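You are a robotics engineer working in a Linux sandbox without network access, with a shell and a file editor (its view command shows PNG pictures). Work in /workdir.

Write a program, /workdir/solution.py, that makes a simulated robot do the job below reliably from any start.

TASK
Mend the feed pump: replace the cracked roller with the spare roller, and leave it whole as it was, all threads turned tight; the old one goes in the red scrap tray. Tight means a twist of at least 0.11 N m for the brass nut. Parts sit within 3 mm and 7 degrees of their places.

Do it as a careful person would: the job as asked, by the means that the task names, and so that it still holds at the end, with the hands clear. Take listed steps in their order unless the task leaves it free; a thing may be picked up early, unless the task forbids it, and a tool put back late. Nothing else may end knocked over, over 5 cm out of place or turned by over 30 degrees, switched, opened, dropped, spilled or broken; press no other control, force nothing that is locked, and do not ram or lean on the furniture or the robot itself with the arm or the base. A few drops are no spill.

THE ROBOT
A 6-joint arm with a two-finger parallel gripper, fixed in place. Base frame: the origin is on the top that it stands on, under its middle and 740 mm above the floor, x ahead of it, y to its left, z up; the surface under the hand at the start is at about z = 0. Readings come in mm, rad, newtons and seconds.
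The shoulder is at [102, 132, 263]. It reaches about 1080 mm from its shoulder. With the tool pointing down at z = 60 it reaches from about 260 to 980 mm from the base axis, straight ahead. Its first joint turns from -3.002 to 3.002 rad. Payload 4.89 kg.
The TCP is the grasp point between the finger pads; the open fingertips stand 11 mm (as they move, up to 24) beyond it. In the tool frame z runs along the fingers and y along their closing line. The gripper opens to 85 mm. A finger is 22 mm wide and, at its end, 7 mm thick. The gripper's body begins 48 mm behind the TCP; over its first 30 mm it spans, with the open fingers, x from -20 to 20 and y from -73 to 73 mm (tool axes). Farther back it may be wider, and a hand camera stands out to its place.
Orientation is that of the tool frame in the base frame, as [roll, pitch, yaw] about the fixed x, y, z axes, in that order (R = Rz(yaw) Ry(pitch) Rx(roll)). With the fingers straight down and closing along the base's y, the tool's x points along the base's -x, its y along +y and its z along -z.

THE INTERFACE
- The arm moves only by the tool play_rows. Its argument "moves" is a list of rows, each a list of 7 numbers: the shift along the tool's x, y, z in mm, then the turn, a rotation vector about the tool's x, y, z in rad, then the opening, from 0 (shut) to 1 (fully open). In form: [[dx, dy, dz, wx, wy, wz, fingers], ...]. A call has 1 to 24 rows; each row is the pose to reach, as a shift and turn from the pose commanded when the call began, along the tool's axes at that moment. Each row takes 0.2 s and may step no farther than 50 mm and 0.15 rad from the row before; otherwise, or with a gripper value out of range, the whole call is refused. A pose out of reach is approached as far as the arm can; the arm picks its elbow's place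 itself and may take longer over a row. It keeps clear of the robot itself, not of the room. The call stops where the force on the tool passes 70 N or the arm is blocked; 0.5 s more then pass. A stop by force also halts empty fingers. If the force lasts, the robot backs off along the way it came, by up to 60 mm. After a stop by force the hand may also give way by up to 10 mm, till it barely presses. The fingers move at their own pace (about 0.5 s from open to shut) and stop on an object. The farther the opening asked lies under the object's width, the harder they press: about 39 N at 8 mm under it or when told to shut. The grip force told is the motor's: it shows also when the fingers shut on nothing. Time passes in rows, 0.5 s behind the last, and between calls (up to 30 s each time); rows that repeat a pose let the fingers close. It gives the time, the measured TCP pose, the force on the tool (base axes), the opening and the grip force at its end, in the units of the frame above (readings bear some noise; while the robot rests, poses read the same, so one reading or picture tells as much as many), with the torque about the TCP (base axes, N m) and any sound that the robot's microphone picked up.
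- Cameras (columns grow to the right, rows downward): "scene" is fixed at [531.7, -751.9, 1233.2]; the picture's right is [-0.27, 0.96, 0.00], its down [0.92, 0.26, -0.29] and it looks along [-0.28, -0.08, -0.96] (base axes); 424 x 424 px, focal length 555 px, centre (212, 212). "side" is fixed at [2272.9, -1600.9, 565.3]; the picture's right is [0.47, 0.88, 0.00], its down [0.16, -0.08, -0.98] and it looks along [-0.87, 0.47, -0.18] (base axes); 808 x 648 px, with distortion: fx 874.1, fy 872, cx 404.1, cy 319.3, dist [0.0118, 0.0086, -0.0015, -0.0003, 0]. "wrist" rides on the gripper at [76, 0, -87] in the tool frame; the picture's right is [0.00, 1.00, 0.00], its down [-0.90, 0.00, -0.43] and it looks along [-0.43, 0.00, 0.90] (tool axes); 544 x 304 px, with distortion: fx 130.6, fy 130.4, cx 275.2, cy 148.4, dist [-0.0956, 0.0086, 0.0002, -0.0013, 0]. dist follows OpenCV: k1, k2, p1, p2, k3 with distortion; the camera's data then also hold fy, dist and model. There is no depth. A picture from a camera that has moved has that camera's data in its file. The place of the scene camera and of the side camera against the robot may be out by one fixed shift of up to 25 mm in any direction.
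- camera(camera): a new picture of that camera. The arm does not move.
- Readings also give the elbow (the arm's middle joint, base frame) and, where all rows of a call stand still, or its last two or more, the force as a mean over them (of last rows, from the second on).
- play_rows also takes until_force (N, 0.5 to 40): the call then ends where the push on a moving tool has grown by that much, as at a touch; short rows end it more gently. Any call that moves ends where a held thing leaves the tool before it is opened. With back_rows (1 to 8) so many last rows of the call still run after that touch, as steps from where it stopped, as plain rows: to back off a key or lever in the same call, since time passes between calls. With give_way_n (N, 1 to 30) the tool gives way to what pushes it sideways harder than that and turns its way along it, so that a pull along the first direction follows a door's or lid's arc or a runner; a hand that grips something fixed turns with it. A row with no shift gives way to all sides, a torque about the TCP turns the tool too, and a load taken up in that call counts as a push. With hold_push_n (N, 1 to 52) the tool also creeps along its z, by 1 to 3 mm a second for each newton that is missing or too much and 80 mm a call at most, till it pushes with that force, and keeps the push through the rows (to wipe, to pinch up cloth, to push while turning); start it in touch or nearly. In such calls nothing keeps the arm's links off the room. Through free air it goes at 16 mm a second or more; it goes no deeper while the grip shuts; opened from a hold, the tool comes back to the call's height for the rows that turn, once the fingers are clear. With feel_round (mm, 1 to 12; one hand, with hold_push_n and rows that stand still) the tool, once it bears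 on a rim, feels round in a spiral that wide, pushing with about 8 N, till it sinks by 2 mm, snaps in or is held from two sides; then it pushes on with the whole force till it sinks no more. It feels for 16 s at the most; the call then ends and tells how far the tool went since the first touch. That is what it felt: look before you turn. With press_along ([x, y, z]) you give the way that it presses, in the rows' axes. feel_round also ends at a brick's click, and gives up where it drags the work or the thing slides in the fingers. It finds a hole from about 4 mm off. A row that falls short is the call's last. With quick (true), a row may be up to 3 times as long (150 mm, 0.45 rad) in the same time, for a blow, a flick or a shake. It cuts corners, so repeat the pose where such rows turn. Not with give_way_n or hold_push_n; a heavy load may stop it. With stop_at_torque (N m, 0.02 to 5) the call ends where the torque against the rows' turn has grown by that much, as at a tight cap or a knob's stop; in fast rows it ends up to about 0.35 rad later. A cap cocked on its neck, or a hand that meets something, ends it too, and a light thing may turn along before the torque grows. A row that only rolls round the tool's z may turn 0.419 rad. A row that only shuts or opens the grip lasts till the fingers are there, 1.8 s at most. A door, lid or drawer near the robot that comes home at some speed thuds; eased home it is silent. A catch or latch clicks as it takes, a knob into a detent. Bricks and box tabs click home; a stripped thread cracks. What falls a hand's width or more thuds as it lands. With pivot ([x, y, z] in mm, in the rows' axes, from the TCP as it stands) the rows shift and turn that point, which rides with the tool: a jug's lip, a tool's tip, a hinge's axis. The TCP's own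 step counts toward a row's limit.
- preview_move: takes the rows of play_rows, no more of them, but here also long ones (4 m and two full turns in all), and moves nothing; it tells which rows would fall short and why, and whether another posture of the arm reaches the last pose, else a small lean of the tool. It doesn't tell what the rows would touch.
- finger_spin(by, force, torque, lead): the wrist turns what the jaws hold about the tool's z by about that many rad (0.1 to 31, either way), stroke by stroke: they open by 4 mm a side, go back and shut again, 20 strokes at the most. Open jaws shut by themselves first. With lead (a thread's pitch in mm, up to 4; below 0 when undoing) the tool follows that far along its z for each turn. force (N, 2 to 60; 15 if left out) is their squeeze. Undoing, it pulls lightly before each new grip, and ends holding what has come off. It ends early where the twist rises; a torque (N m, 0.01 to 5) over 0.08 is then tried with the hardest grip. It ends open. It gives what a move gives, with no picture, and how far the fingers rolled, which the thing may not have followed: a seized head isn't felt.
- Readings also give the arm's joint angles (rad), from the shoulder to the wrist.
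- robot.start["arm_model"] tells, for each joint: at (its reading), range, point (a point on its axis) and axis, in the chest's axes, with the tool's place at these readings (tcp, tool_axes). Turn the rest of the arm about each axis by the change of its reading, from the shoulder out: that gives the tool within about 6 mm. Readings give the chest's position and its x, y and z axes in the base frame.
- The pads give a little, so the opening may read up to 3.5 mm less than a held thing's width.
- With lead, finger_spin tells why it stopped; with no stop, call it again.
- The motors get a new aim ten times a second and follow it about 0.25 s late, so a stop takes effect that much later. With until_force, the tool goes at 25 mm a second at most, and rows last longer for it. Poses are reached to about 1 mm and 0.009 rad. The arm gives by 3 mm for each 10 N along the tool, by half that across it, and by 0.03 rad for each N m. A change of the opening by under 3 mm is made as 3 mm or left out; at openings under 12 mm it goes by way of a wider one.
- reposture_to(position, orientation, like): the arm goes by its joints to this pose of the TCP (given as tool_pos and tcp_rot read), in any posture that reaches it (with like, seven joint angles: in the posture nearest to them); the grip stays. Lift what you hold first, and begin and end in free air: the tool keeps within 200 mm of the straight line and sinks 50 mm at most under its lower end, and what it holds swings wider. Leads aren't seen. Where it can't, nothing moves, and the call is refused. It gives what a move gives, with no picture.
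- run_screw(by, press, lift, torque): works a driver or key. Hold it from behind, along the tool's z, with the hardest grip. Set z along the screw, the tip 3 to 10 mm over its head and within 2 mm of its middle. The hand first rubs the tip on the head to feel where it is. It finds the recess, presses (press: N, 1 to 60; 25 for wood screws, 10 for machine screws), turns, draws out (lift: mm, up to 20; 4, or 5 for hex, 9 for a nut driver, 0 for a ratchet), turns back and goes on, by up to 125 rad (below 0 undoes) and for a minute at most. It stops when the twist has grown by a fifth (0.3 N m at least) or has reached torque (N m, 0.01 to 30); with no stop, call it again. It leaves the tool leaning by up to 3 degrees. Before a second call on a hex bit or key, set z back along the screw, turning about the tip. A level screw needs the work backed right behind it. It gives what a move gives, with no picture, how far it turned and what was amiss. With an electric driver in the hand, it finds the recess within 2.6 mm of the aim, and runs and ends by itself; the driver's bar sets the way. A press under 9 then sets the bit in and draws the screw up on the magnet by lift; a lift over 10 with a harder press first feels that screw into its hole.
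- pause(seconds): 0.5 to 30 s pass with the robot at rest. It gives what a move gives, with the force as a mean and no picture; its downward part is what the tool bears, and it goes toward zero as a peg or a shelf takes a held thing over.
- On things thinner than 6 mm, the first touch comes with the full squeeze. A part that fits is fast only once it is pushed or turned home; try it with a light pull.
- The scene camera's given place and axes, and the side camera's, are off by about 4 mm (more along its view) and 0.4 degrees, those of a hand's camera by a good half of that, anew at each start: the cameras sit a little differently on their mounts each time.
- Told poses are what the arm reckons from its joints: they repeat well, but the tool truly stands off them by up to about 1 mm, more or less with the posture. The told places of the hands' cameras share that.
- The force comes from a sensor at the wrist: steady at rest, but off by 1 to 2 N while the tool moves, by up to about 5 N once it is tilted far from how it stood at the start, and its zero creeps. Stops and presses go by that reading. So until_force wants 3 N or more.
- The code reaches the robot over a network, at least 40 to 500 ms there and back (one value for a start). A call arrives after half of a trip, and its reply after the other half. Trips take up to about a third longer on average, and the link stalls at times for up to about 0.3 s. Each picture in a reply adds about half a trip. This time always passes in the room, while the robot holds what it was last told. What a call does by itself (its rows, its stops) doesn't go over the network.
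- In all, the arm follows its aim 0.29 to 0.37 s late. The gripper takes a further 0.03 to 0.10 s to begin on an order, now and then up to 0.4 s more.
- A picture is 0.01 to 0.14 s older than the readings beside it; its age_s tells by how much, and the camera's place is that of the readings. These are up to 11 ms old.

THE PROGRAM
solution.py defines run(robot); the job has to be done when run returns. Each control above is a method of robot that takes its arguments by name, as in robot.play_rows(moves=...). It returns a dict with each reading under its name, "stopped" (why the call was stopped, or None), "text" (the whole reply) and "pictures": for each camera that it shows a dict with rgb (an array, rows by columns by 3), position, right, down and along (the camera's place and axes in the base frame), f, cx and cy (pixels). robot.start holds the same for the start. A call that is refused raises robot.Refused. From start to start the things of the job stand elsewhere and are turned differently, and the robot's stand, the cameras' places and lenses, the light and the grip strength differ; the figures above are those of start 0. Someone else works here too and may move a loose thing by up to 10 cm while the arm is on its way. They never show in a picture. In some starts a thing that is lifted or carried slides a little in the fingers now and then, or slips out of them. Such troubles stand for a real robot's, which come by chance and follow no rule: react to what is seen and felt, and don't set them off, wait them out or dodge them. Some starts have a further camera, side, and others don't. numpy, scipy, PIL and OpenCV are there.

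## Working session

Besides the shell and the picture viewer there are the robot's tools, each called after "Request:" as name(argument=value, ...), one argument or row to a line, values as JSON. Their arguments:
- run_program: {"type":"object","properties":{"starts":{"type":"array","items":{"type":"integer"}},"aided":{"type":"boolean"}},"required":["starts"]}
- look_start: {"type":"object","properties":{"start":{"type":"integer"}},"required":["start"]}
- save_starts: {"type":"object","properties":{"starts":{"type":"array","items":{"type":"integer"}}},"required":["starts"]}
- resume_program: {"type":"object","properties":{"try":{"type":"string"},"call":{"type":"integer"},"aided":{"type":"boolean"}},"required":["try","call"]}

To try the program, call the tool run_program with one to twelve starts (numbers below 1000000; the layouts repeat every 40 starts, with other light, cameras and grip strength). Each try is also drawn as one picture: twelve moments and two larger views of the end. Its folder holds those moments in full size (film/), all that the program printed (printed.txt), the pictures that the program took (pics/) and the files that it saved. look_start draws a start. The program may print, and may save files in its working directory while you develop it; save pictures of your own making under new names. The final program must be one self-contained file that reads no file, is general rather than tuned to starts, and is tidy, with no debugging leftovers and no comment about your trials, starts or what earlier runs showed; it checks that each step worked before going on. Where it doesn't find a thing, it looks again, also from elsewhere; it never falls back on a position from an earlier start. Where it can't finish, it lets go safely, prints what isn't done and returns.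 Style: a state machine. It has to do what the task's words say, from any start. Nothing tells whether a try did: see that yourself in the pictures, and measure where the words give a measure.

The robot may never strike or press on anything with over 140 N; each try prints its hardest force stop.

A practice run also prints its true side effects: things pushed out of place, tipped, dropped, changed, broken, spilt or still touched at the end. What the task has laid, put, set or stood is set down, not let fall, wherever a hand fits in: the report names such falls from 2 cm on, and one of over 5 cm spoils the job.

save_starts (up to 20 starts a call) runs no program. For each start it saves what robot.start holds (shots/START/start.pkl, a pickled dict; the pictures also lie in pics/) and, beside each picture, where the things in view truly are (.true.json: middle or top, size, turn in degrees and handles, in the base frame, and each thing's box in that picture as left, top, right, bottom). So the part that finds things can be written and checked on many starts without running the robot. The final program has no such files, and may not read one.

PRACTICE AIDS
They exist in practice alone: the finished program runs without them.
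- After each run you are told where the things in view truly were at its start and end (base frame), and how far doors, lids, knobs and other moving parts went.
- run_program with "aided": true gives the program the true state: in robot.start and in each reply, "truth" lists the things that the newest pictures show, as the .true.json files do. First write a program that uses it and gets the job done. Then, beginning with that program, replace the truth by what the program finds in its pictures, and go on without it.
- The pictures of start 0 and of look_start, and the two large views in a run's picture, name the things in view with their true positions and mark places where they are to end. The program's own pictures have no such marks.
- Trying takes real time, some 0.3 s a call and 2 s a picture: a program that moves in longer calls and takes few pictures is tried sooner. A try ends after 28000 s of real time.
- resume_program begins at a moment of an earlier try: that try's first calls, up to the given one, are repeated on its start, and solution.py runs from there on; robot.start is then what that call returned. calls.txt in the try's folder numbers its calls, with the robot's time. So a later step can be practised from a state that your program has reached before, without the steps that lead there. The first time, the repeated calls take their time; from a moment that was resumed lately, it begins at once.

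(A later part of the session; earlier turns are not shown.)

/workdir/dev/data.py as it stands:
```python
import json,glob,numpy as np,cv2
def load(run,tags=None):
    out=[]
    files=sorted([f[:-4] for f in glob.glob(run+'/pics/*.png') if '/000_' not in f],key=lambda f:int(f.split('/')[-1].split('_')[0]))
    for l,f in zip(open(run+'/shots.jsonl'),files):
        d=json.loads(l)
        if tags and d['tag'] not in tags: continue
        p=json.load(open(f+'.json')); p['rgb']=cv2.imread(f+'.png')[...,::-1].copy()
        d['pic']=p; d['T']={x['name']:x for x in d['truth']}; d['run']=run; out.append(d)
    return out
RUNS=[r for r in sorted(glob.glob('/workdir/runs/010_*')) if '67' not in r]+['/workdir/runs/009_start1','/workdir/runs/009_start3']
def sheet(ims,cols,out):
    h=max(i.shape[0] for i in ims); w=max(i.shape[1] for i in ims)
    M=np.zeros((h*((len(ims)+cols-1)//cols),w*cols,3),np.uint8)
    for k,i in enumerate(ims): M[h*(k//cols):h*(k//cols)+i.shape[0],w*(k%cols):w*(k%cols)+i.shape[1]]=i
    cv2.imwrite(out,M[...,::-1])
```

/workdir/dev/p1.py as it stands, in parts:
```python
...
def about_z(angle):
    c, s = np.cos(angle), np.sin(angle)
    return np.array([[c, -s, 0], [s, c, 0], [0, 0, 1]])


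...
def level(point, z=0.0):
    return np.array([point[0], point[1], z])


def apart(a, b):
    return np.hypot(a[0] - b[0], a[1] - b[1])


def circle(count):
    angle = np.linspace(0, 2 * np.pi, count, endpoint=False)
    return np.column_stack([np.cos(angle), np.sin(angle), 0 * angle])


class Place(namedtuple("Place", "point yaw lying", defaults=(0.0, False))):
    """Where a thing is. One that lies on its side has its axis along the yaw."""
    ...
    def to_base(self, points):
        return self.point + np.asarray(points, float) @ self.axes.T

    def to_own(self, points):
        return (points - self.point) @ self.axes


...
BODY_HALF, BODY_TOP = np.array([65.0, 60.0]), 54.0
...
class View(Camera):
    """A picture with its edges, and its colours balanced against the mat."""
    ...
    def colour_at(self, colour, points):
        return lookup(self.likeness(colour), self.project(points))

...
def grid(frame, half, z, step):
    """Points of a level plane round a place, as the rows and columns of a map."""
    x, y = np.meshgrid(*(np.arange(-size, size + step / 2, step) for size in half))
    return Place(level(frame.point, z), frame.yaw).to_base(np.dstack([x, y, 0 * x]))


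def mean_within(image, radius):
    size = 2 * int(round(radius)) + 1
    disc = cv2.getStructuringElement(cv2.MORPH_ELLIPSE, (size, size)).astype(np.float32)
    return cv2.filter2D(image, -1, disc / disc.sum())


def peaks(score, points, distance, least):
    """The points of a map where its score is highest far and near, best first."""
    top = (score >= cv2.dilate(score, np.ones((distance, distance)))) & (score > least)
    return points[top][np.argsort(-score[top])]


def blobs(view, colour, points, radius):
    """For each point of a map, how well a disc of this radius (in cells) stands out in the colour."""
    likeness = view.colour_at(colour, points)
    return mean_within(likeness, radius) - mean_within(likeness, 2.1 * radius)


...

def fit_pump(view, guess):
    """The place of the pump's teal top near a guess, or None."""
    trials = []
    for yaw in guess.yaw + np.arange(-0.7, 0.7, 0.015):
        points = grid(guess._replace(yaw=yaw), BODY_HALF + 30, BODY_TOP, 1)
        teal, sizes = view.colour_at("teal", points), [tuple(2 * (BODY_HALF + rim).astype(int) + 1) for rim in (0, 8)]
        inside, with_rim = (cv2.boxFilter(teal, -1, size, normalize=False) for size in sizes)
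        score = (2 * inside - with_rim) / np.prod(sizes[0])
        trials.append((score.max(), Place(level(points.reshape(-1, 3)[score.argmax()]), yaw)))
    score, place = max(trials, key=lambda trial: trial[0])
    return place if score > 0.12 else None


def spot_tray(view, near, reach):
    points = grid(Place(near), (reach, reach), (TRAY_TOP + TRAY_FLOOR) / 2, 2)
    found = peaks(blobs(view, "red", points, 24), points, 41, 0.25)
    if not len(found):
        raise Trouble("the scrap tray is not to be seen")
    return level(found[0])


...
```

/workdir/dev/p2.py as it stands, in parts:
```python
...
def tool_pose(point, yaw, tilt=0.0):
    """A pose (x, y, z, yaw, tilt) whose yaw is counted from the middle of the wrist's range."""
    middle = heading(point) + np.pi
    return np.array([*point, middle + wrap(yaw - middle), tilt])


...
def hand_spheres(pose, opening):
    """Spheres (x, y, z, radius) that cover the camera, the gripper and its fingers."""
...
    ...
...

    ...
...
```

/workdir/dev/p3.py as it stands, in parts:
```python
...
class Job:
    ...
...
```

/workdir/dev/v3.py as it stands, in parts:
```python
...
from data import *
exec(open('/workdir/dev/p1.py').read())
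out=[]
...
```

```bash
    return np.linalg.norm(np.maximum(np.maximum(low - points, points - high), 0), axis=1)


def to_drum(points, centre, radius, top):
    return np.hypot(np.maximum(apart(points.T, centre) - radius, 0), np.maximum(points[:, 2] - top, 0))


def to_sheet(points, left, right, start, end):
    """Distance to a sheet that runs along x, and from start to end in y and z."""
    way, offset = np.subtract(end, start), points[:, 1:] - start
    across = offset - np.clip(offset @ way / (way @ way), 0, 1)[:, None] * way
    return np.hypot(np.linalg.norm(across, axis=1), points[:, 0] - np.clip(points[:, 0], left, right))


class Bench:
    """What stands in the arm's way. The frame has the pump at its origin, the scrap tray
    towards x and the standing cards towards y."""

    ROOMY = 12.0

    def __init__(self, pump):
        self.frame = self.pump = pump
        self.tray, self.card_foot = None, 0.0
        self.fitted, self.loose = {COVER, NUT, RETAINER, CRACKED}, {}

    facing = property(lambda self: self.frame.yaw + QUARTER)

    def measure_card(self, view):
        """The pump's card hides the mat from its foot on."""
        strip = grid(Place(self.frame.to_base([-230, 25, 0]), self.frame.yaw), (100, 45), 0, 1)
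        self.card_foot = (np.median(view.colour_at("mat", strip), axis=1) > 0.4).sum() - 20.0

    def floor(self, point):
        return TRAY_FLOOR if apart(point, self.tray) < TRAY_RADIUS else 0.0

    def distance(self, points, ignore=None):
        """How far the points are from the nearest thing."""
        own, foot = self.frame.to_own(points), self.card_foot
        head_top = COVER.seat + 8 if COVER in self.fitted else STUD_TOP + 3
        gaps = [to_sheet(own, -515, -60, (foot, 0), (foot + 134, 265)),
                to_sheet(own, -515, -60, (foot + 134, 265), (foot + 210, 265)),
                to_sheet(own, -45, 375, (100, 0), (159, 265)),
                to_sheet(own, -45, 375, (159, 265), (293, 0)),
                to_box(own, [435, -70, 0], [700, 300, 265]),
                to_box(self.pump.to_own(points), [*-BODY_HALF - [0, 16], 0], [*BODY_HALF, BODY_TOP]),
                to_drum(points, self.pump.point, COVER.spread if COVER in self.fitted else HEAD_RADIUS, head_top)]
        if self.tray is not None and ignore is not CRACKED:
            gaps.append(to_drum(points, self.tray, TRAY_RADIUS + 18, TRAY_TOP))
        gaps += [to_drum(points, place.point, part.spread, place.point[2] + 10)
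                 for part, place in self.loose.items() if part is not ignore]
        return np.min(gaps, axis=0)

    def room(self, poses, opening, grasp=None, ignore=None):
        """The least gap between the bench and the robot, with what it holds, in these poses."""
        spheres = []
        for pose in poses:
            arm = arm_spheres(pose)
            if arm is None:
                return -np.inf
            spheres += [arm, hand_spheres(pose, opening)] + ([grasp.spheres(pose)] if grasp else [])
        spheres = np.vstack(spheres)
        return (self.distance(spheres[:, :3], ignore) - spheres[:, 3]).min()

    def best(self, options, room):
        """The first option that is roomy, else the roomiest one that is free at all."""
        tried = [(0.0, None)]
        for option in options:
            tried.append((room(option), option))
            if tried[-1][0] >= self.ROOMY:
                break
        choice = max(tried, key=lambda trial: trial[0])[1]
        if choice is None:
            raise Trouble("there is no room for the arm")
        return choice

    def route(self, start, goal, opening, grasp):
        """Corners of a free way: up, across (if need be, round the front of the pump) and down."""
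        def ends(pose):
            return [pose] + [at_height(pose, z) for z in (70, 120, 185, 240, 300, 340) if z > pose[2] + 10]

        def front(a, b):
            x, y, _ = self.frame.to_own((a + b)[:3] / 2)
            return np.append(self.frame.to_base([x, min(y, -130), max(a[2], b[2])]), (a + b)[3:] / 2)

        def room(corners):
            poses = [pose for a, b in zip(corners, corners[1:]) for pose in line(a, b, 16)]
            return self.room(poses, opening, grasp) + allowance

        tightest = min(self.room([pose], opening, grasp) for pose in (start, goal))
        allowance = np.clip(self.ROOMY + 1 - tightest, 0, 2 * self.ROOMY) if np.isfinite(tightest) else 0
        ways = [[start, a, *via, b, goal] for a in ends(start) for b in ends(goal) for via in ([], [front(a, b)])]
        ways.sort(key=lambda way: np.linalg.norm(np.diff(way, axis=0)[:, :3], axis=1).sum())
        way = self.best(ways, room)
        return [b for a, b in zip(way, way[1:]) if b is not a]

    def viewpoint(self, point, height, opening, grasp):
        """A pose from which the wrist camera looks as straight down on a point as may be."""
        poses = [tool_pose(point + about_z(self.facing) @ [-back, 0, height + rise], self.facing)
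                 for back in (CAMERA_SIDE, 40, 0, -40, -80, -140) for rise in (0, 40, 100)]
        return self.best(poses, lambda pose: self.room([pose], opening, grasp))

    def plan_grasp(self, part, place):
        """Yaw and tilt of the hand for a loose part: upright and square to the bench if possible."""
        def room(option):
            pose = grasp_of(part, place, *option)[1]
            return self.room([pose, raised(pose, 20), raised(pose, 45)], part.opening, ignore=part) + 4

        usual = self.facing + (wrap(place.yaw - self.pump.yaw, part.symmetry) if part.symmetry else 0)
        if place.lying:
            return self.best([(usual + wrap(place.yaw - usual, np.pi) + turn, -0.52) for turn in (0, np.pi)], room)
        turns = sorted(np.linspace(-np.pi, np.pi, 24, endpoint=False), key=abs)
        tilts = (0, 0.2, -0.2, 0.35, -0.35, 0.5, -0.5)
        return self.best([(usual + turn, tilt) for tilt in tilts for turn in turns], room)

    def plan_parking(self, grasp):
        """A pose that puts the held part on the mat, near the pump and well away from the rest."""
        part = grasp.part
        others = [(place.point, other.spread + 80 * (COVER in (part, other))) for other, place in self.loose.items()]
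        others += [(self.tray, TRAY_RADIUS + 40 * (part is COVER)), (self.pump.point, 60 + 30 * (part is COVER))]

        def drawback(point):
            crowding = sum(max(0, size + part.spread + 45 - apart(point, other)) for other, size in others)
            return 5 * crowding + apart(point, self.pump.point) + 0.5 * apart(point, SHOULDER)

        def room(option):
            poses = [option, raised(option, 45), raised(option, 130)]
            upright = grasp_of(part, grasp.place(option), self.facing, 0)[1]
            return min(self.room(poses, part.opening, grasp), self.room([upright], part.opening)) - 10

        spots = grid(Place(self.frame.to_base([0, -120, 0]), self.frame.yaw), (320, 80), part.rest, 20)
        spots = sorted(spots.reshape(-1, 3), key=drawback)
        return self.best([grasp.pose(spot, self.facing) for spot in spots], room)

    def likely_spots(self, view, part, hand):
        """Where on the mat or in the tray the picture shows the part's colour; best first."""
        def free(point):
            x, y, _ = self.frame.to_own(point)
            sight = np.linspace(point, view.eye, 40)[:-4]
            past_hand = np.linalg.norm(sight[:, None] - hand[2:, :3], axis=2) > hand[2:, 3]
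            known = any(apart(point, place.point) < other.spread + 6 for other, place in self.loose.items())
            return ((x > -60 or y < self.card_foot + 15) and not known and past_hand.all()
                    and self.distance(sight, CRACKED).min() > 0)

        drum = part.drums[0]
        points = grid(Place(self.frame.to_base([0, -115, 0]), self.frame.yaw), (440, 215), part.rest + drum.high / 2, 2)
        return filter(free, peaks(blobs(view, part.colour, points, drum.radius / 2), points, 15, 0.1))
E
cat > dev/p3.py <<'E'


# ---------------------------------------------------------------------------- the job

class State(Enum):
    SURVEY = "find the pump, the tray and the spare roller"
    CALIBRATE = "measure the wrist camera's mount"
    REMOVE_COVER = "take the cover off"
    REMOVE_NUT = "unscrew the brass nut"
    REMOVE_RETAINER = "lift the retainer off"
    SCRAP_ROLLER = "put the cracked roller in the scrap tray"
    FIT_ROLLER = "fit the spare roller"
    FIT_RETAINER = "put the retainer back"
    FIT_NUT = "screw the brass nut on"
    TIGHTEN_NUT = "tighten the brass nut"
    FIT_COVER = "press the cover home"
    WITHDRAW = "take the hand clear"
    RECOVER = "free the hand and look round again"
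    GIVE_UP = "let go safely"
    DONE = "nothing"


STEPS = [state for state in State if state not in (State.RECOVER, State.GIVE_UP)]
HIGH = 340.0
VANTAGES = ((0, 16), (-190, -30), (190, -10), (0, -110))
NUDGES = ((0, 0), (1.8, 0), (-1.8, 0), (0, 1.8), (0, -1.8))
TIGHTENING_TORQUE = 0.18  # some of it is lost in the fingers; 0.11 N m has to reach the nut


class Job:
    """Each state has a method of its name, which may be begun again after a Trouble."""

    TRIES = 5

    def __init__(self, robot):
        self.robot, self.arm = robot, Arm(robot)
        self.mount, self.bench = NO_CORRECTION, None
        self.grasp = None  # what the hand holds
        self.in_doubt = None  # the loose part that was being handled
        self.pin = 0  # the one that bore the cracked roller

    def run(self):
        state, step, troubles = STEPS[0], 0, 0
        while state is not State.DONE:
            try:
                getattr(self, state.name.lower())()
            except (Trouble, self.robot.Refused) as trouble:
                print(f"Could not {state.value}: {trouble}")
                troubles += 1
                if state is State.GIVE_UP:
                    break
                state = State.RECOVER if troubles < self.TRIES else State.GIVE_UP
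                continue
            if state is State.GIVE_UP:
                break
            if state is not State.RECOVER:
                step, troubles = step + 1, 0
            state = STEPS[step]
        left = [state.value for state in STEPS[step:-1]]
        print("Not done: " + "; ".join(left) if left else "The pump is mended.")

    # ------------------------------------------------------------------------ states

    def survey(self):
        self.arm.grip(COVER.opening)
        self.bench = Bench(self.find_pump())
        self.bench.measure_card(self.look_round())
        self.search(SPARE)

    def calibrate(self):
        """The cover's knob, seen from all sides, tells how the camera sits on the hand."""
        knob, sightings = self.sight(COVER), []
        for turn, back in ((-QUARTER, CAMERA_SIDE), (0, CAMERA_SIDE), (QUARTER, CAMERA_SIDE), (2, 0), (0, 0), (-2, 0)):
            yaw = self.bench.facing + turn
            self.travel(tool_pose(knob.point + about_z(yaw) @ [-back, 0, 52], yaw))
            view = self.look()
            seen = match(view, COVER, knob, 8)
            if seen.sure:
                sightings.append((view.picture, view.project(seen.place.point), seen.place.point))
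        if len(sightings) < 5:
            raise Trouble("the knob is not seen from all sides")
        mount, misfit = solve_mount(sightings, COVER.seat)
        if misfit > 0.8:
            raise Trouble("the views of the knob do not agree")
        self.mount = mount

    def remove_cover(self):
        if COVER in self.bench.fitted:
            self.take(COVER, self.sight(COVER))
            self.lift_out()
            self.park()

    def remove_nut(self):
        if NUT in self.bench.fitted:
            self.take(NUT, self.sight(NUT))
            self.unscrew()
            self.lift_out()
            self.park()

    def remove_retainer(self):
        if RETAINER in self.bench.fitted:
            self.take(RETAINER, self.sight(RETAINER))
            self.lift_out()
            self.park()

    def scrap_roller(self):
        bench = self.bench
        if CRACKED in bench.fitted:
            view = self.look_down(level(bench.pump.point, CRACKED.seat))
            rings = bench.pump.to_base(PINS[:, None] + 6.5 * circle(12) + (CRACKED.seat + ROLLER.high) * UP)
            self.pin = view.colour_at(CRACKED.colour, rings).mean(1).argmax()
            self.sight(self.rotor())
            self.take(CRACKED, self.seat(CRACKED))
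            self.lift_out()
        elif not bench.floor(self.locate(CRACKED).point):
            self.fetch(CRACKED)
        if self.grasp:
            bench.tray = spot_tray(self.look_down(bench.tray, 150), bench.tray, 200)
            spots = [bench.tray + about_z(bench.frame.yaw) @ [x, y, TRAY_FLOOR + CRACKED.rest]
                     for x, y in ((0, 0), (-10, -8), (10, -8))]
            poses = [self.grasp.pose(spot, bench.facing) for spot in spots]
            self.set_down(bench.best(poses, lambda pose: bench.room([pose], CRACKED.opening, ignore=CRACKED)))
        if not bench.floor(self.locate(CRACKED).point):
            raise Trouble("the cracked roller is not in the tray")

    def fit_roller(self):
        if SPARE not in self.bench.fitted:
            self.sight(self.rotor())
            self.fetch(SPARE)
            self.insert(force=20, slack=7)
            self.leave_fitted()
        self.check_fitted(SPARE)

    def fit_retainer(self):
        if RETAINER not in self.bench.fitted:
            self.sight(self.rotor())
            self.fetch(RETAINER)
            self.check_grasp()
            self.insert(force=20, slack=3)
            self.leave_fitted()
        self.check_fitted(RETAINER)

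    def fit_nut(self):
        arm = self.arm
        if NUT not in self.bench.fitted:
            self.sight(RETAINER)
            self.fetch(NUT)
            self.insert(force=6, slack=11)
            arm.follow([raised(arm.pose, -1.5)] * 3)
            arm.roll_to(-WRIST_ROLL)
            for _ in range(3):
                arm.roll_to(WRIST_ROLL, PITCH, stop_at_torque=0.12)
                if arm.tug():
                    break
                arm.roll_to(-WRIST_ROLL)
            else:
                raise Trouble("the nut does not take the thread")
            self.leave_fitted()
        self.check_fitted(NUT)

    def tighten_nut(self):
        arm = self.arm
        seated = grasp_of(NUT, self.sight(NUT), self.bench.facing, 0)[1]
        self.take(NUT, self.seat(NUT)._replace(point=self.seat(NUT).point + 4 * UP))
        self.grasp = None
        if not any(arm.tighten(TIGHTENING_TORQUE) for _ in range(10)):
            raise Trouble("the nut does not come tight")
        self.back_off()

    def fit_cover(self):
        if COVER not in self.bench.fitted:
            self.sight(NUT)
            self.fetch(COVER)
            self.insert(force=8, slack=7)
            if not any("snap" in self.arm.press(force) for force in (35, 50)) and not self.arm.tug():
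                raise Trouble("the cover does not snap home")
            self.leave_fitted()
        self.check_fitted(COVER)

    def withdraw(self):
        self.travel(self.bench.viewpoint(self.bench.pump.point, 280, self.arm.opening, None))

    def recover(self):
        self.free_hand()
        if self.bench:
            self.bench.pump = fit_pump(self.look_round(), self.bench.pump) or self.find_pump()
            if self.in_doubt and self.in_doubt not in self.bench.fitted:
                self.search(self.in_doubt)

    def give_up(self):
        self.free_hand()
        self.arm.move(raised(self.arm.pose, 60))

    # ------------------------------------------------------------------------ looking

    def look(self, camera="wrist"):
        picture = self.robot.camera(camera=camera)["pictures"][camera]
        return View(picture, self.mount if camera == "wrist" else NO_CORRECTION)

    def look_down(self, point, height=45.0):
        self.travel(self.bench.viewpoint(point, height, self.arm.width, self.grasp))
        return self.look()

    def look_from_high(self, point):
        """Swing round the shoulder, above everything on the bench, till the camera is over a point."""
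        arm, outward = self.arm, complex(*(point - SHOULDER)[:2])
        outward *= min(1 + 60 / abs(outward), 820 / abs(outward))
        arm.move(at_height(arm.pose, max(HIGH, arm.pose[2])))
        start = complex(*(arm.pose[:3] - SHOULDER)[:2])
        for share in np.linspace(0, 1, 2 + int(abs(np.angle(outward / start)) / 0.7))[1:]:
            spot = complex(*SHOULDER[:2]) + start * (outward / start) ** share
            arm.move(tool_pose(np.array([spot.real, spot.imag, HIGH]), np.angle(-outward)))
        return self.look()

    def find_pump(self):
        def spots():
            yield from spot_pump(self.look("scene"))[:2]
            for angle in np.arange(-1.8, 1.3, 0.6):
                yield from spot_pump(self.look_from_high(SHOULDER + about_z(angle) @ [680, 0, 0]))[:1]

        for spot in spots():
            view = self.look_from_high(spot)
            for point in spot_pump(view)[:1]:
                pump = fit_pump(view, Place(point, np.angle(complex(*(point - SHOULDER)[:2])) + QUARTER))
                if pump and apart(point, spot) < 150:
                    return pump
        raise Trouble("the pump is not to be seen")

    def look_round(self, vantage=VANTAGES[0]):
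        """A view of the whole mat; it also shows where the tray is."""
        bench = self.bench
        view = self.look_down(bench.frame.to_base([*vantage, 0]), HIGH if vantage == VANTAGES[0] else 240)
        if vantage == VANTAGES[0]:
            bench.tray = spot_tray(view, bench.frame.to_base([200, -60, 0]), 260)
        return view

    def search(self, part):
        """Look closely at each likely spot, as seen from one side after the other."""
        bench = self.bench
        bench.loose.pop(part, None)
        for vantage in VANTAGES:
            view = self.look_round(vantage)
            spots = bench.likely_spots(view, part, hand_spheres(self.arm.pose, self.arm.width))
            for spot in list(itertools.islice(spots, 3)):
                seen = match_loose(self.look_down(spot, 80), part, spot, bench.floor(spot), 10)
                if seen.sure:
                    bench.loose[part] = seen.place
                    return seen.place
        raise Trouble(f"the {part.name} is not to be seen")

    def locate(self, part):
        """Measure a loose part where it was last seen; search for it if it is not there."""
        bench = self.bench
        if part in bench.loose:
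            point = bench.loose[part].point
            seen = match_loose(self.look_down(point), part, point, bench.floor(point), 8)
            if seen.sure:
                bench.loose[part] = seen.place
                return seen.place
        return self.search(part)

    def seat(self, part):
        pump = self.bench.pump
        if part in (CRACKED, SPARE):
            return Place(pump.to_base(PINS[self.pin] + part.seat * UP), pump.yaw + self.pin * THIRD)
        return Place(level(pump.point, part.seat), pump.yaw)

    def rotor(self):
        return rollers_on([pin for pin in range(3) if pin != self.pin or SPARE in self.bench.fitted])

    def sight(self, part):
        """Look straight down on a part on the pump's axis, and take the pump's place from it."""
        guess = self.seat(part)
        seen = match(self.look_down(guess.point), part, guess, 10, 0.2 if part.symmetry else 0)
        if not seen.sure:
            raise Trouble(f"the {part.name} is not to be seen in the pump")
        self.bench.pump = Place(level(seen.place.point), seen.place.yaw)
        return seen.place

    def check_fitted(self, part):
        seat = self.seat(part)
        seen = match(self.look_down(self.seat(NUT).point if part is SPARE else seat.point), part, seat, 8)
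        if not seen.sure:
            raise Trouble(f"the {part.name} is not to be seen in its seat")
        self.in_doubt = None

    def check_grasp(self):
        """See how far the held part has slid down and turned in the fingers."""
        part, pose = self.grasp.part, self.over_seat()
        self.travel(raised(pose, 10))
        expected = self.grasp.place(np.append(self.arm.position, self.arm.pose[3:]))
        seen = match(self.look(), part, expected, 5, 0.2, PLUMB)
        self.grasp = self.grasp._replace(offset=self.grasp.offset + (expected.point - seen.place.point),
                                         turn=self.grasp.turn + seen.place.yaw - expected.yaw)

    # ------------------------------------------------------------------------ handling

    def travel(self, goal):
        for corner in self.bench.route(self.arm.pose, goal, self.arm.width, self.grasp):
            self.arm.move(corner, 25 if self.grasp else 40)

    def holds(self, part):
        return abs(self.arm.width - 2 * part.drums[0].radius) < 4.5

    def take(self, part, place, yaw=None, tilt=0.0):
        """Grip a part, after a last look from just above it."""
        arm = self.arm
        grasp, pose = grasp_of(part, place, place.yaw + QUARTER if yaw is None else yaw, tilt)
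        arm.grip(part.opening)
        self.travel(at_height(pose, max(pose[2] + 32, STUD_TOP + 42 if part in self.bench.fitted else 0)))
        seen = match(self.look(), part, place, 6)
        if not seen.sure or apart(seen.place.point, place.point) > 5:
            raise Trouble(f"the {part.name} is no longer where it was seen")
        arm.align(raised(pose, 18))
        if arm.lower(pose[2], 6, 3):
            raise Trouble(f"the fingers met something on their way to the {part.name}")
        arm.grip(0)
        if not self.holds(part):
            raise Trouble(f"the fingers did not close on the {part.name}")
        self.grasp = grasp

    def fetch(self, part):
        """Pick up a loose part; one that takes a slanted hand is first stood where it is easier to get at."""
        self.in_doubt = part
        for _ in range(2):
            place = self.locate(part)
            self.take(part, place, *self.bench.plan_grasp(part, place))
            del self.bench.loose[part]
            self.arm.move(raised(self.arm.pose, 40), 10)
            if self.grasp.tilt == 0:
                return
            self.park()
        raise Trouble(f"the {part.name} cannot be taken from above")

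    def unscrew(self):
        arm = self.arm
        for _ in range(12):
            arm.roll_to(-WRIST_ROLL, PITCH)
            if not arm.tug():
                return
            arm.grip(NUT.opening)
            arm.roll_to(WRIST_ROLL)
            arm.grip(0)
        raise Trouble("the nut does not come off")

    def lift_out(self):
        arm, part = self.arm, self.grasp.part
        seated = arm.pose
        stopped = arm.follow(line(seated, raised(seated, 30), 2 if part is COVER else 4))
        if not stopped and arm.push < -8:
            arm.move(seated, 2)
            raise Trouble(f"the {part.name} sticks")
        self.bench.fitted.remove(part)
        self.in_doubt = part
        if stopped:
            raise Trouble(f"the {part.name} was lost ({stopped})")
        arm.move(at_height(seated, self.over_seat()[2] + 10), 12)

    def over_seat(self):
        """The pose in which the held part hangs over its seat, clear of the stud."""
        part, seat = self.grasp.part, self.seat(self.grasp.part)
        yaw = seat.yaw + QUARTER
        if part.symmetry:
            yaw += wrap(-QUARTER - self.grasp.turn, part.symmetry)
        return self.grasp.pose(level(seat.point, STUD_TOP + 8 + part.rest), yaw)

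    def insert(self, force, slack):
        """Lower the held part till it bears within slack of its seat; if it catches, try beside."""
        arm, part, over = self.arm, self.grasp.part, self.over_seat()
        seated = over[2] - (STUD_TOP + 8 + part.rest - part.seat)
        self.travel(raised(over, 10))
        for x, y in NUDGES:
            arm.align(over + np.append(about_z(over[3]) @ [x, y, 0], [0, 0]))
            arm.lower(seated - 4 - 0.6 * force, force)
            height = arm.position[2] - seated
            if -3 < height < slack:
                return
            arm.move(at_height(arm.pose, over[2] + 8), 8)
            if height < 0:
                break
        raise Trouble(f"the {part.name} does not go into its seat")

    def leave_fitted(self):
        part, self.grasp = self.grasp.part, None
        self.bench.fitted.add(part)
        self.arm.grip(part.opening)
        self.back_off()

    def back_off(self):
        pose = self.arm.pose
        self.arm.move(at_height(pose, max(pose[2] + 32, STUD_TOP + 42)), 12)

    def set_down(self, pose):
        arm, grasp = self.arm, self.grasp
        self.travel(raised(pose, 35))
        arm.move(raised(pose, 12), 12)
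        if not arm.lower(pose[2] - 9, 4, 1.5) or not self.holds(grasp.part):
            raise Trouble(f"the {grasp.part.name} found nothing to stand on")
        self.bench.loose[grasp.part], self.grasp = grasp.place(pose), None
        arm.grip(grasp.part.opening)
        arm.move(raised(arm.pose, 32), 12)

    def park(self):
        part = self.grasp.part
        self.set_down(self.bench.plan_parking(self.grasp))
        self.locate(part)

    def free_hand(self):
        """Leave what is fast in the pump, park what is loose, and rise."""
        arm, grasp = self.arm, self.grasp
        arm.adopt_reading()
        if grasp and self.holds(grasp.part) and grasp.part not in self.bench.fitted:
            if apart(arm.pose, self.bench.pump.point) < HEAD_RADIUS:
                arm.move(at_height(arm.pose, max(arm.pose[2], self.over_seat()[2] + 10)), 6)
            self.set_down(self.bench.plan_parking(grasp))
        else:
            self.grasp = None
            arm.grip(COVER.opening if arm.width > 35 or grasp and grasp.part is COVER else NUT.opening)
            if arm.pose[2] < STUD_TOP + 60:
                arm.move(raised(arm.pose, 40), 12)


def run(robot):
    Job(robot).run()
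E
cat > /tmp/v4.py <<'E'
import sys,time,pickle; sys.path.insert(0,'/workdir/dev')
from data import *
exec(''.join(open(f'/workdir/dev/p{k}.py').read() for k in (1,2,3)))
H=pickle.load(open('/tmp/H.pkl','rb'))
for r,d in H:
    t0=time.time()
    v=View(d['pic']); c=np.array(d['T']['pump cover']['centre']); yaw=np.radians(d['T']['pump cover']['yaw']); t=np.array(d['T']['red scrap tray inside']['top'])
    point=spot_pump(v)[0]; b=fit_pump(v,Place(point,np.angle(complex(*(point - SHOULDER)[:2])) + QUARTER))
    B=Bench(b); B.tray=spot_tray(v,B.frame.to_base([200,-60,0]),260); B.measure_card(v)
    tp=d.get('tool_pos'); 
    pose=tool_pose(v.eye-about_z(yaw+QUARTER)@[76,0,87],yaw+QUARTER)
    sp=np.array(d['T']['spare roller']['centre']) if 'spare roller' in d['T'] else np.zeros(3)
    L=[int(apart(p,sp)) for p in B.likely_spots(v,SPARE,hand_spheres(pose,45))]
    print(r[-2:],np.round((b.point-c)@about_z(yaw))[:2],round(np.degrees(wrap(b.yaw-yaw)),1),'tray',np.round((B.tray-t)@about_z(yaw))[:2],'foot',B.card_foot,L[:5],round(time.time()-t0,1))
E
python3 /tmp/v4.py
```

```text
40 [-4. 90.] 1.5 tray [-3.  2.] foot -15.0 [5, 559, 128, 531, 507] 1.1
42 [-1.  1.] 0.1 tray [-5.  0.] foot 64.0 [0, 373, 448, 497, 613] 0.9
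44 [-2. 90.] 2.4 tray [-1.  1.] foot -20.0 [2, 183, 169, 184, 194] 0.9
46 [-2. 86.] 0.7 tray [-4.  1.] foot -17.0 [1, 593, 166, 529, 540] 1.0
49 [-0. 90.] 1.5 tray [-1.  4.] foot -13.0 [4, 172, 142, 439, 514] 1.0
50 [-1. 89.] 0.5 tray [0. 3.] foot -20.0 [1, 116, 234, 577, 531] 1.0
52 [-2. 90.] 1.5 tray [-3.  2.] foot -18.0 [0, 141, 610, 552, 165] 1.0
56 [-4. 85.] 2.3 tray [-5. -2.] foot -10.0 [0, 225, 138, 492, 559] 1.0
65 [ 0. 85.] -1.4 tray [-3.  1.] foot -20.0 [495, 0, 524, 445, 425] 0.9
69 [-5. 90.] 1.3 tray [-1.  4.] foot -20.0 [6, 537, 84, 461, 511] 0.9
71 [ 0. 89.] 0.5 tray [-3.  4.] foot -20.0 [2, 200, 541, 172, 506] 1.0
t1 [-4. 90.] 3.2 tray [-1.  2.] foot -20.0 [4, 119, 157, 130, 594] 0.9
t3 [-7. 85.] 2.8 tray [-7.  2.] foot -9.0 [7, 257, 592, 162, 542] 0.9
t1 [-4. 90.] 4.1 tray [1. 1.] foot -20.0 [4, 119, 110, 158, 570] 0.8
10 [-3. 86.] 1.1 tray [-4.  3.] foot -20.0 [4, 117, 233, 574, 210] 0.9
15 [-3. 95.] -0.7 tray [-4.  4.] foot -20.0 [5, 121, 426, 125, 321] 0.8
t2 [ 1. 90.] -2.5 tray [0. 4.] foot -20.0 [7, 610, 240, 571, 636] 0.9
28 [ 7. 89.] -2.7 tray [5. 4.] foot -20.0 [4, 543, 186, 476, 498] 0.9
t3 [-6. 85.] 1.9 tray [-4.  1.] foot -12.0 [5, 257, 590, 162, 553] 1.0
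30 [-1. 90.] -0.4 tray [-2.  1.] foot -20.0 [1, 224, 539, 192, 183] 1.0
33 [-7. 90.] 1.8 tray [-7.  3.] foot -15.0 [4, 144, 215, 211, 152] 0.9
35 [-5. 90.] 2.9 tray [-0.  5.] foot -6.0 [7, 170, 495, 426, 455] 1.0
38 [-1. 89.] -0.6 tray [-5.  1.] foot -20.0 [5, 278, 116, 602, 92] 0.9
t4 [-3. 90.] 1.5 tray [-2.  4.] foot -20.0 [3, 203, 188, 513, 188] 1.0
t8 [-3. 86.] 0.9 tray [-2. -1.] foot -17.0 [2, 496, 84, 175, 472] 0.9
```

```bash
cd /workdir; python3 - <<'E'
s=open('dev/p1.py').read()
a=s.index('def fit_pump'); b=s.index('def spot_tray')
s=s[:a]+'''def fit_pump(view, guess):
    """The place of the pump's teal top near a guess, or None."""
    sizes, trials = [tuple(2 * (BODY_HALF + rim).astype(int) + 1) for rim in (0, 8)], []
    for yaw in guess.yaw + np.arange(-0.7, 0.7, 0.015):
        points = grid(guess._replace(yaw=yaw), BODY_HALF + 30, BODY_TOP, 1)
        teal = view.colour_at("teal", points)
        inside, with_rim = (cv2.boxFilter(teal, -1, size, normalize=False, borderType=cv2.BORDER_CONSTANT)
                            for size in sizes)
        score = (2 * inside - with_rim) / np.prod(sizes[0])
        trials.append((score.max(), Place(level(points.reshape(-1, 3)[score.argmax()]), yaw)))
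    score, place = max(trials, key=lambda trial: trial[0])
    return place if score > 0.12 else None


'''+s[b:]
open('dev/p1.py','w').write(s)
s=open('dev/p2.py').read()
s=s.replace("""        return filter(free, peaks(blobs(view, part.colour, points, drum.radius / 2), points, 15, 0.1))""",
"""        ground = mean_within(view.colour_at("mat", points) + view.colour_at("red", points), 14)
        return filter(free, peaks(blobs(view, part.colour, points, drum.radius / 2) * ground, points, 15, 0.06))""")
open('dev/p2.py','w').write(s)
E
python3 /tmp/v4.py
```

```text
40 [-3.  4.] -0.2 tray [-3.  2.] foot 64.0 [6, 337, 313, 417, 258] 1.0
42 [-1.  1.] 0.1 tray [-5.  0.] foot 64.0 [0, 613, 497, 373, 450] 0.9
44 [0. 4.] -0.2 tray [-0.  0.] foot 21.0 [1, 230, 301, 168, 457] 0.9
46 [-1.  3.] -0.1 tray [-6.  2.] foot 63.0 [0, 381, 662, 621, 560] 1.0
49 [1. 7.] -0.2 tray [1. 3.] foot 63.0 [4, 304, 379, 284, 248] 1.0
50 [0. 3.] 0.5 tray [-0.  3.] foot 41.0 [1, 367, 337, 452, 495] 1.0
52 [-1.  4.] -0.2 tray [-2.  2.] foot 61.0 [1, 416, 652, 694, 526] 0.9
56 [-2.  2.] -0.3 tray [-4. -2.] foot 63.0 [1, 358, 435, 328, 585] 0.9
65 [-2.  3.] -0.5 tray [-4.  0.] foot 62.0 [335, 2, 551, 395, 434] 0.9
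69 [-4.  7.] -0.4 tray [-3.  4.] foot 53.0 [6, 288, 356, 335, 302] 0.9
71 [1. 4.] -0.3 tray [-3.  4.] foot 62.0 [3, 531, 388, 411, 479] 0.9
t1 [-1.  7.] -0.2 tray [0. 2.] foot 43.0 [3, 389, 354, 292, 478] 0.9
t3 [-5.  3.] 0.2 tray [-7.  1.] foot 63.0 [6, 397, 479, 306, 372] 0.9
t1 [-1.  6.] -0.2 tray [0. 1.] foot 44.0 [5, 355, 289, 268, 494] 0.9
10 [-2.  4.] 0.3 tray [-3.  3.] foot 41.0 [5, 372, 465, 335, 490] 1.0
15 [-4.  8.] -0.7 tray [-5.  3.] foot 61.0 [2, 162, 166, 208, 184] 1.0
t2 [-1.  7.] 0.1 tray [1. 6.] foot 65.0 [7, 336, 474, 610, 303] 0.9
28 [4. 7.] -1.0 tray [4. 4.] foot 61.0 [4, 353, 618, 307, 303] 1.0
t3 [-4.  3.] 0.2 tray [-4.  1.] foot 63.0 [5, 405, 372, 360, 340] 1.0
30 [-2.  4.] -0.4 tray [-2.  1.] foot 62.0 [1, 208, 171, 157, 147] 0.9
33 [-5.  4.] 0.0 tray [-7.  3.] foot 64.0 [398, 409, 397, 426, 5] 0.9
35 [-2.  9.] -0.5 tray [-1.  6.] foot 61.0 [7, 389, 356, 378, 368] 1.0
38 [-2.  4.] -0.6 tray [-3.  1.] foot 54.0 [4, 460, 715, 679, 579] 1.0
t4 [-2.  6.] -0.2 tray [-2.  4.] foot 19.0 [2, 324, 204, 183, 186] 1.0
t8 [-2.  2.] 0.0 tray [-2. -0.] foot 64.0 [2, 425, 481, 635, 459] 0.9
```

```bash
cd /workdir; cat > /tmp/v5.py <<'E'
import sys,time,pickle; sys.path.insert(0,'/workdir/dev')
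from data import *
exec(''.join(open(f'/workdir/dev/p{k}.py').read() for k in (1,2,3)))
H=pickle.load(open('/tmp/H.pkl','rb'))
def spots(B,view,part,hand,w):
    drum=part.drums[0]
    points = grid(Place(B.frame.to_base([0, -115, 0]), B.frame.yaw), (440, 215), part.rest + drum.high / 2, 2)
    ground = mean_within(view.colour_at("mat", points) + view.colour_at("red", points), 14)
    m=mean_within(view.colour_at(part.colour,points),drum.radius/2)
    R=int((part.spread+drum.radius+6)/2); ring=cv2.circle(np.zeros((2*R+1,2*R+1),np.uint8),(R,R),R,1)
    sc=(m-w*cv2.dilate(m,ring)-(1-w)*cv2.filter2D(m,-1,ring/ring.sum()))*ground
    P=peaks(sc,points,15,0.02); out=[]
    for p in P:
        x, y, _ = B.frame.to_own(p)
        sight = np.linspace(p, view.eye, 40)[:-4]
        past_hand = np.linalg.norm(sight[:, None] - hand[2:, :3], axis=2) > hand[2:, 3]
        if (x > -60 or y < B.card_foot + 15) and past_hand.all() and B.distance(sight, CRACKED).min() > 0:
            out.append((p,sc[(points==p).all(2)][0]))
    return out
for r,d in H:
    v=View(d['pic']); c=np.array(d['T']['pump cover']['centre']); yaw=np.radians(d['T']['pump cover']['yaw'])
    B=Bench(Place(level(c),yaw)); B.tray=spot_tray(v,B.frame.to_base([200,-60,0]),260); B.measure_card(v)
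    pose=tool_pose(v.eye-about_z(yaw+QUARTER)@[76,0,87],yaw+QUARTER)
    sp=np.array(d['T']['spare roller']['centre'])
    o=[]
    for w in (0,.5,.8,1):
        L=spots(B,v,SPARE,hand_spheres(pose,45),w); t=[s for p,s in L if apart(p,sp)<12]; f=[(s,p) for p,s in L if apart(p,sp)>=12]
        o.append(f"{t[0] if t else 0:.2f}/{f[0][0] if f else 0:.2f}")
    print(r[-2:],o,B.frame.to_own(f[0][1])[:2].astype(int) if f else '')
E
python3 /tmp/v5.py
```

```text
40 ['0.66/0.26', '0.64/0.17', '0.62/0.12', '0.61/0.09'] [  74 -330]
42 ['0.60/0.33', '0.58/0.26', '0.57/0.23', '0.57/0.20'] [  80 -330]
44 ['0.67/0.34', '0.67/0.26', '0.66/0.21', '0.66/0.18'] [  78 -328]
46 ['0.61/0.42', '0.57/0.34', '0.56/0.29', '0.54/0.26'] [  81 -330]
49 ['0.60/0.27', '0.59/0.18', '0.59/0.12', '0.59/0.09'] [ 188 -318]
50 ['0.57/0.37', '0.55/0.28', '0.54/0.23', '0.53/0.19'] [  83 -330]
52 ['0.65/0.29', '0.61/0.23', '0.59/0.19', '0.58/0.17'] [  83 -330]
56 ['0.62/0.40', '0.59/0.31', '0.58/0.26', '0.57/0.22'] [  78 -330]
65 ['0.27/0.38', '0.27/0.30', '0.27/0.25', '0.26/0.22'] [  78 -328]
69 ['0.67/0.24', '0.66/0.15', '0.66/0.09', '0.65/0.06'] [ 179 -317]
71 ['0.62/0.34', '0.61/0.27', '0.61/0.23', '0.61/0.20'] [  88 -330]
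t1 ['0.58/0.47', '0.56/0.39', '0.55/0.35', '0.55/0.32'] [  85 -330]
t3 ['0.70/0.31', '0.67/0.21', '0.65/0.15', '0.65/0.11'] [  74 -330]
t1 ['0.61/0.25', '0.58/0.13', '0.56/0.09', '0.55/0.07'] [ 137 -247]
10 ['0.58/0.36', '0.56/0.29', '0.55/0.25', '0.54/0.23'] [  85 -330]
15 ['0.72/0.43', '0.70/0.38', '0.68/0.36', '0.68/0.34'] [  84 -330]
t2 ['0.64/0.37', '0.62/0.30', '0.60/0.26', '0.59/0.24'] [  86 -328]
28 ['0.66/0.34', '0.64/0.15', '0.63/0.11', '0.62/0.08'] [ 236 -319]
t3 ['0.65/0.41', '0.61/0.30', '0.60/0.23', '0.59/0.18'] [  82 -330]
30 ['0.55/0.36', '0.53/0.27', '0.53/0.22', '0.52/0.19'] [  86 -330]
33 ['0.23/0.41', '0.16/0.31', '0.12/0.25', '0.09/0.21'] [  82 -330]
35 ['0.60/0.31', '0.58/0.25', '0.57/0.21', '0.56/0.19'] [  89 -329]
38 ['0.58/0.39', '0.55/0.33', '0.53/0.29', '0.52/0.27'] [  86 -328]
t4 ['0.75/0.36', '0.74/0.28', '0.73/0.24', '0.73/0.21'] [  86 -330]
t8 ['0.61/0.34', '0.57/0.26', '0.55/0.21', '0.53/0.18'] [  83 -328]
```

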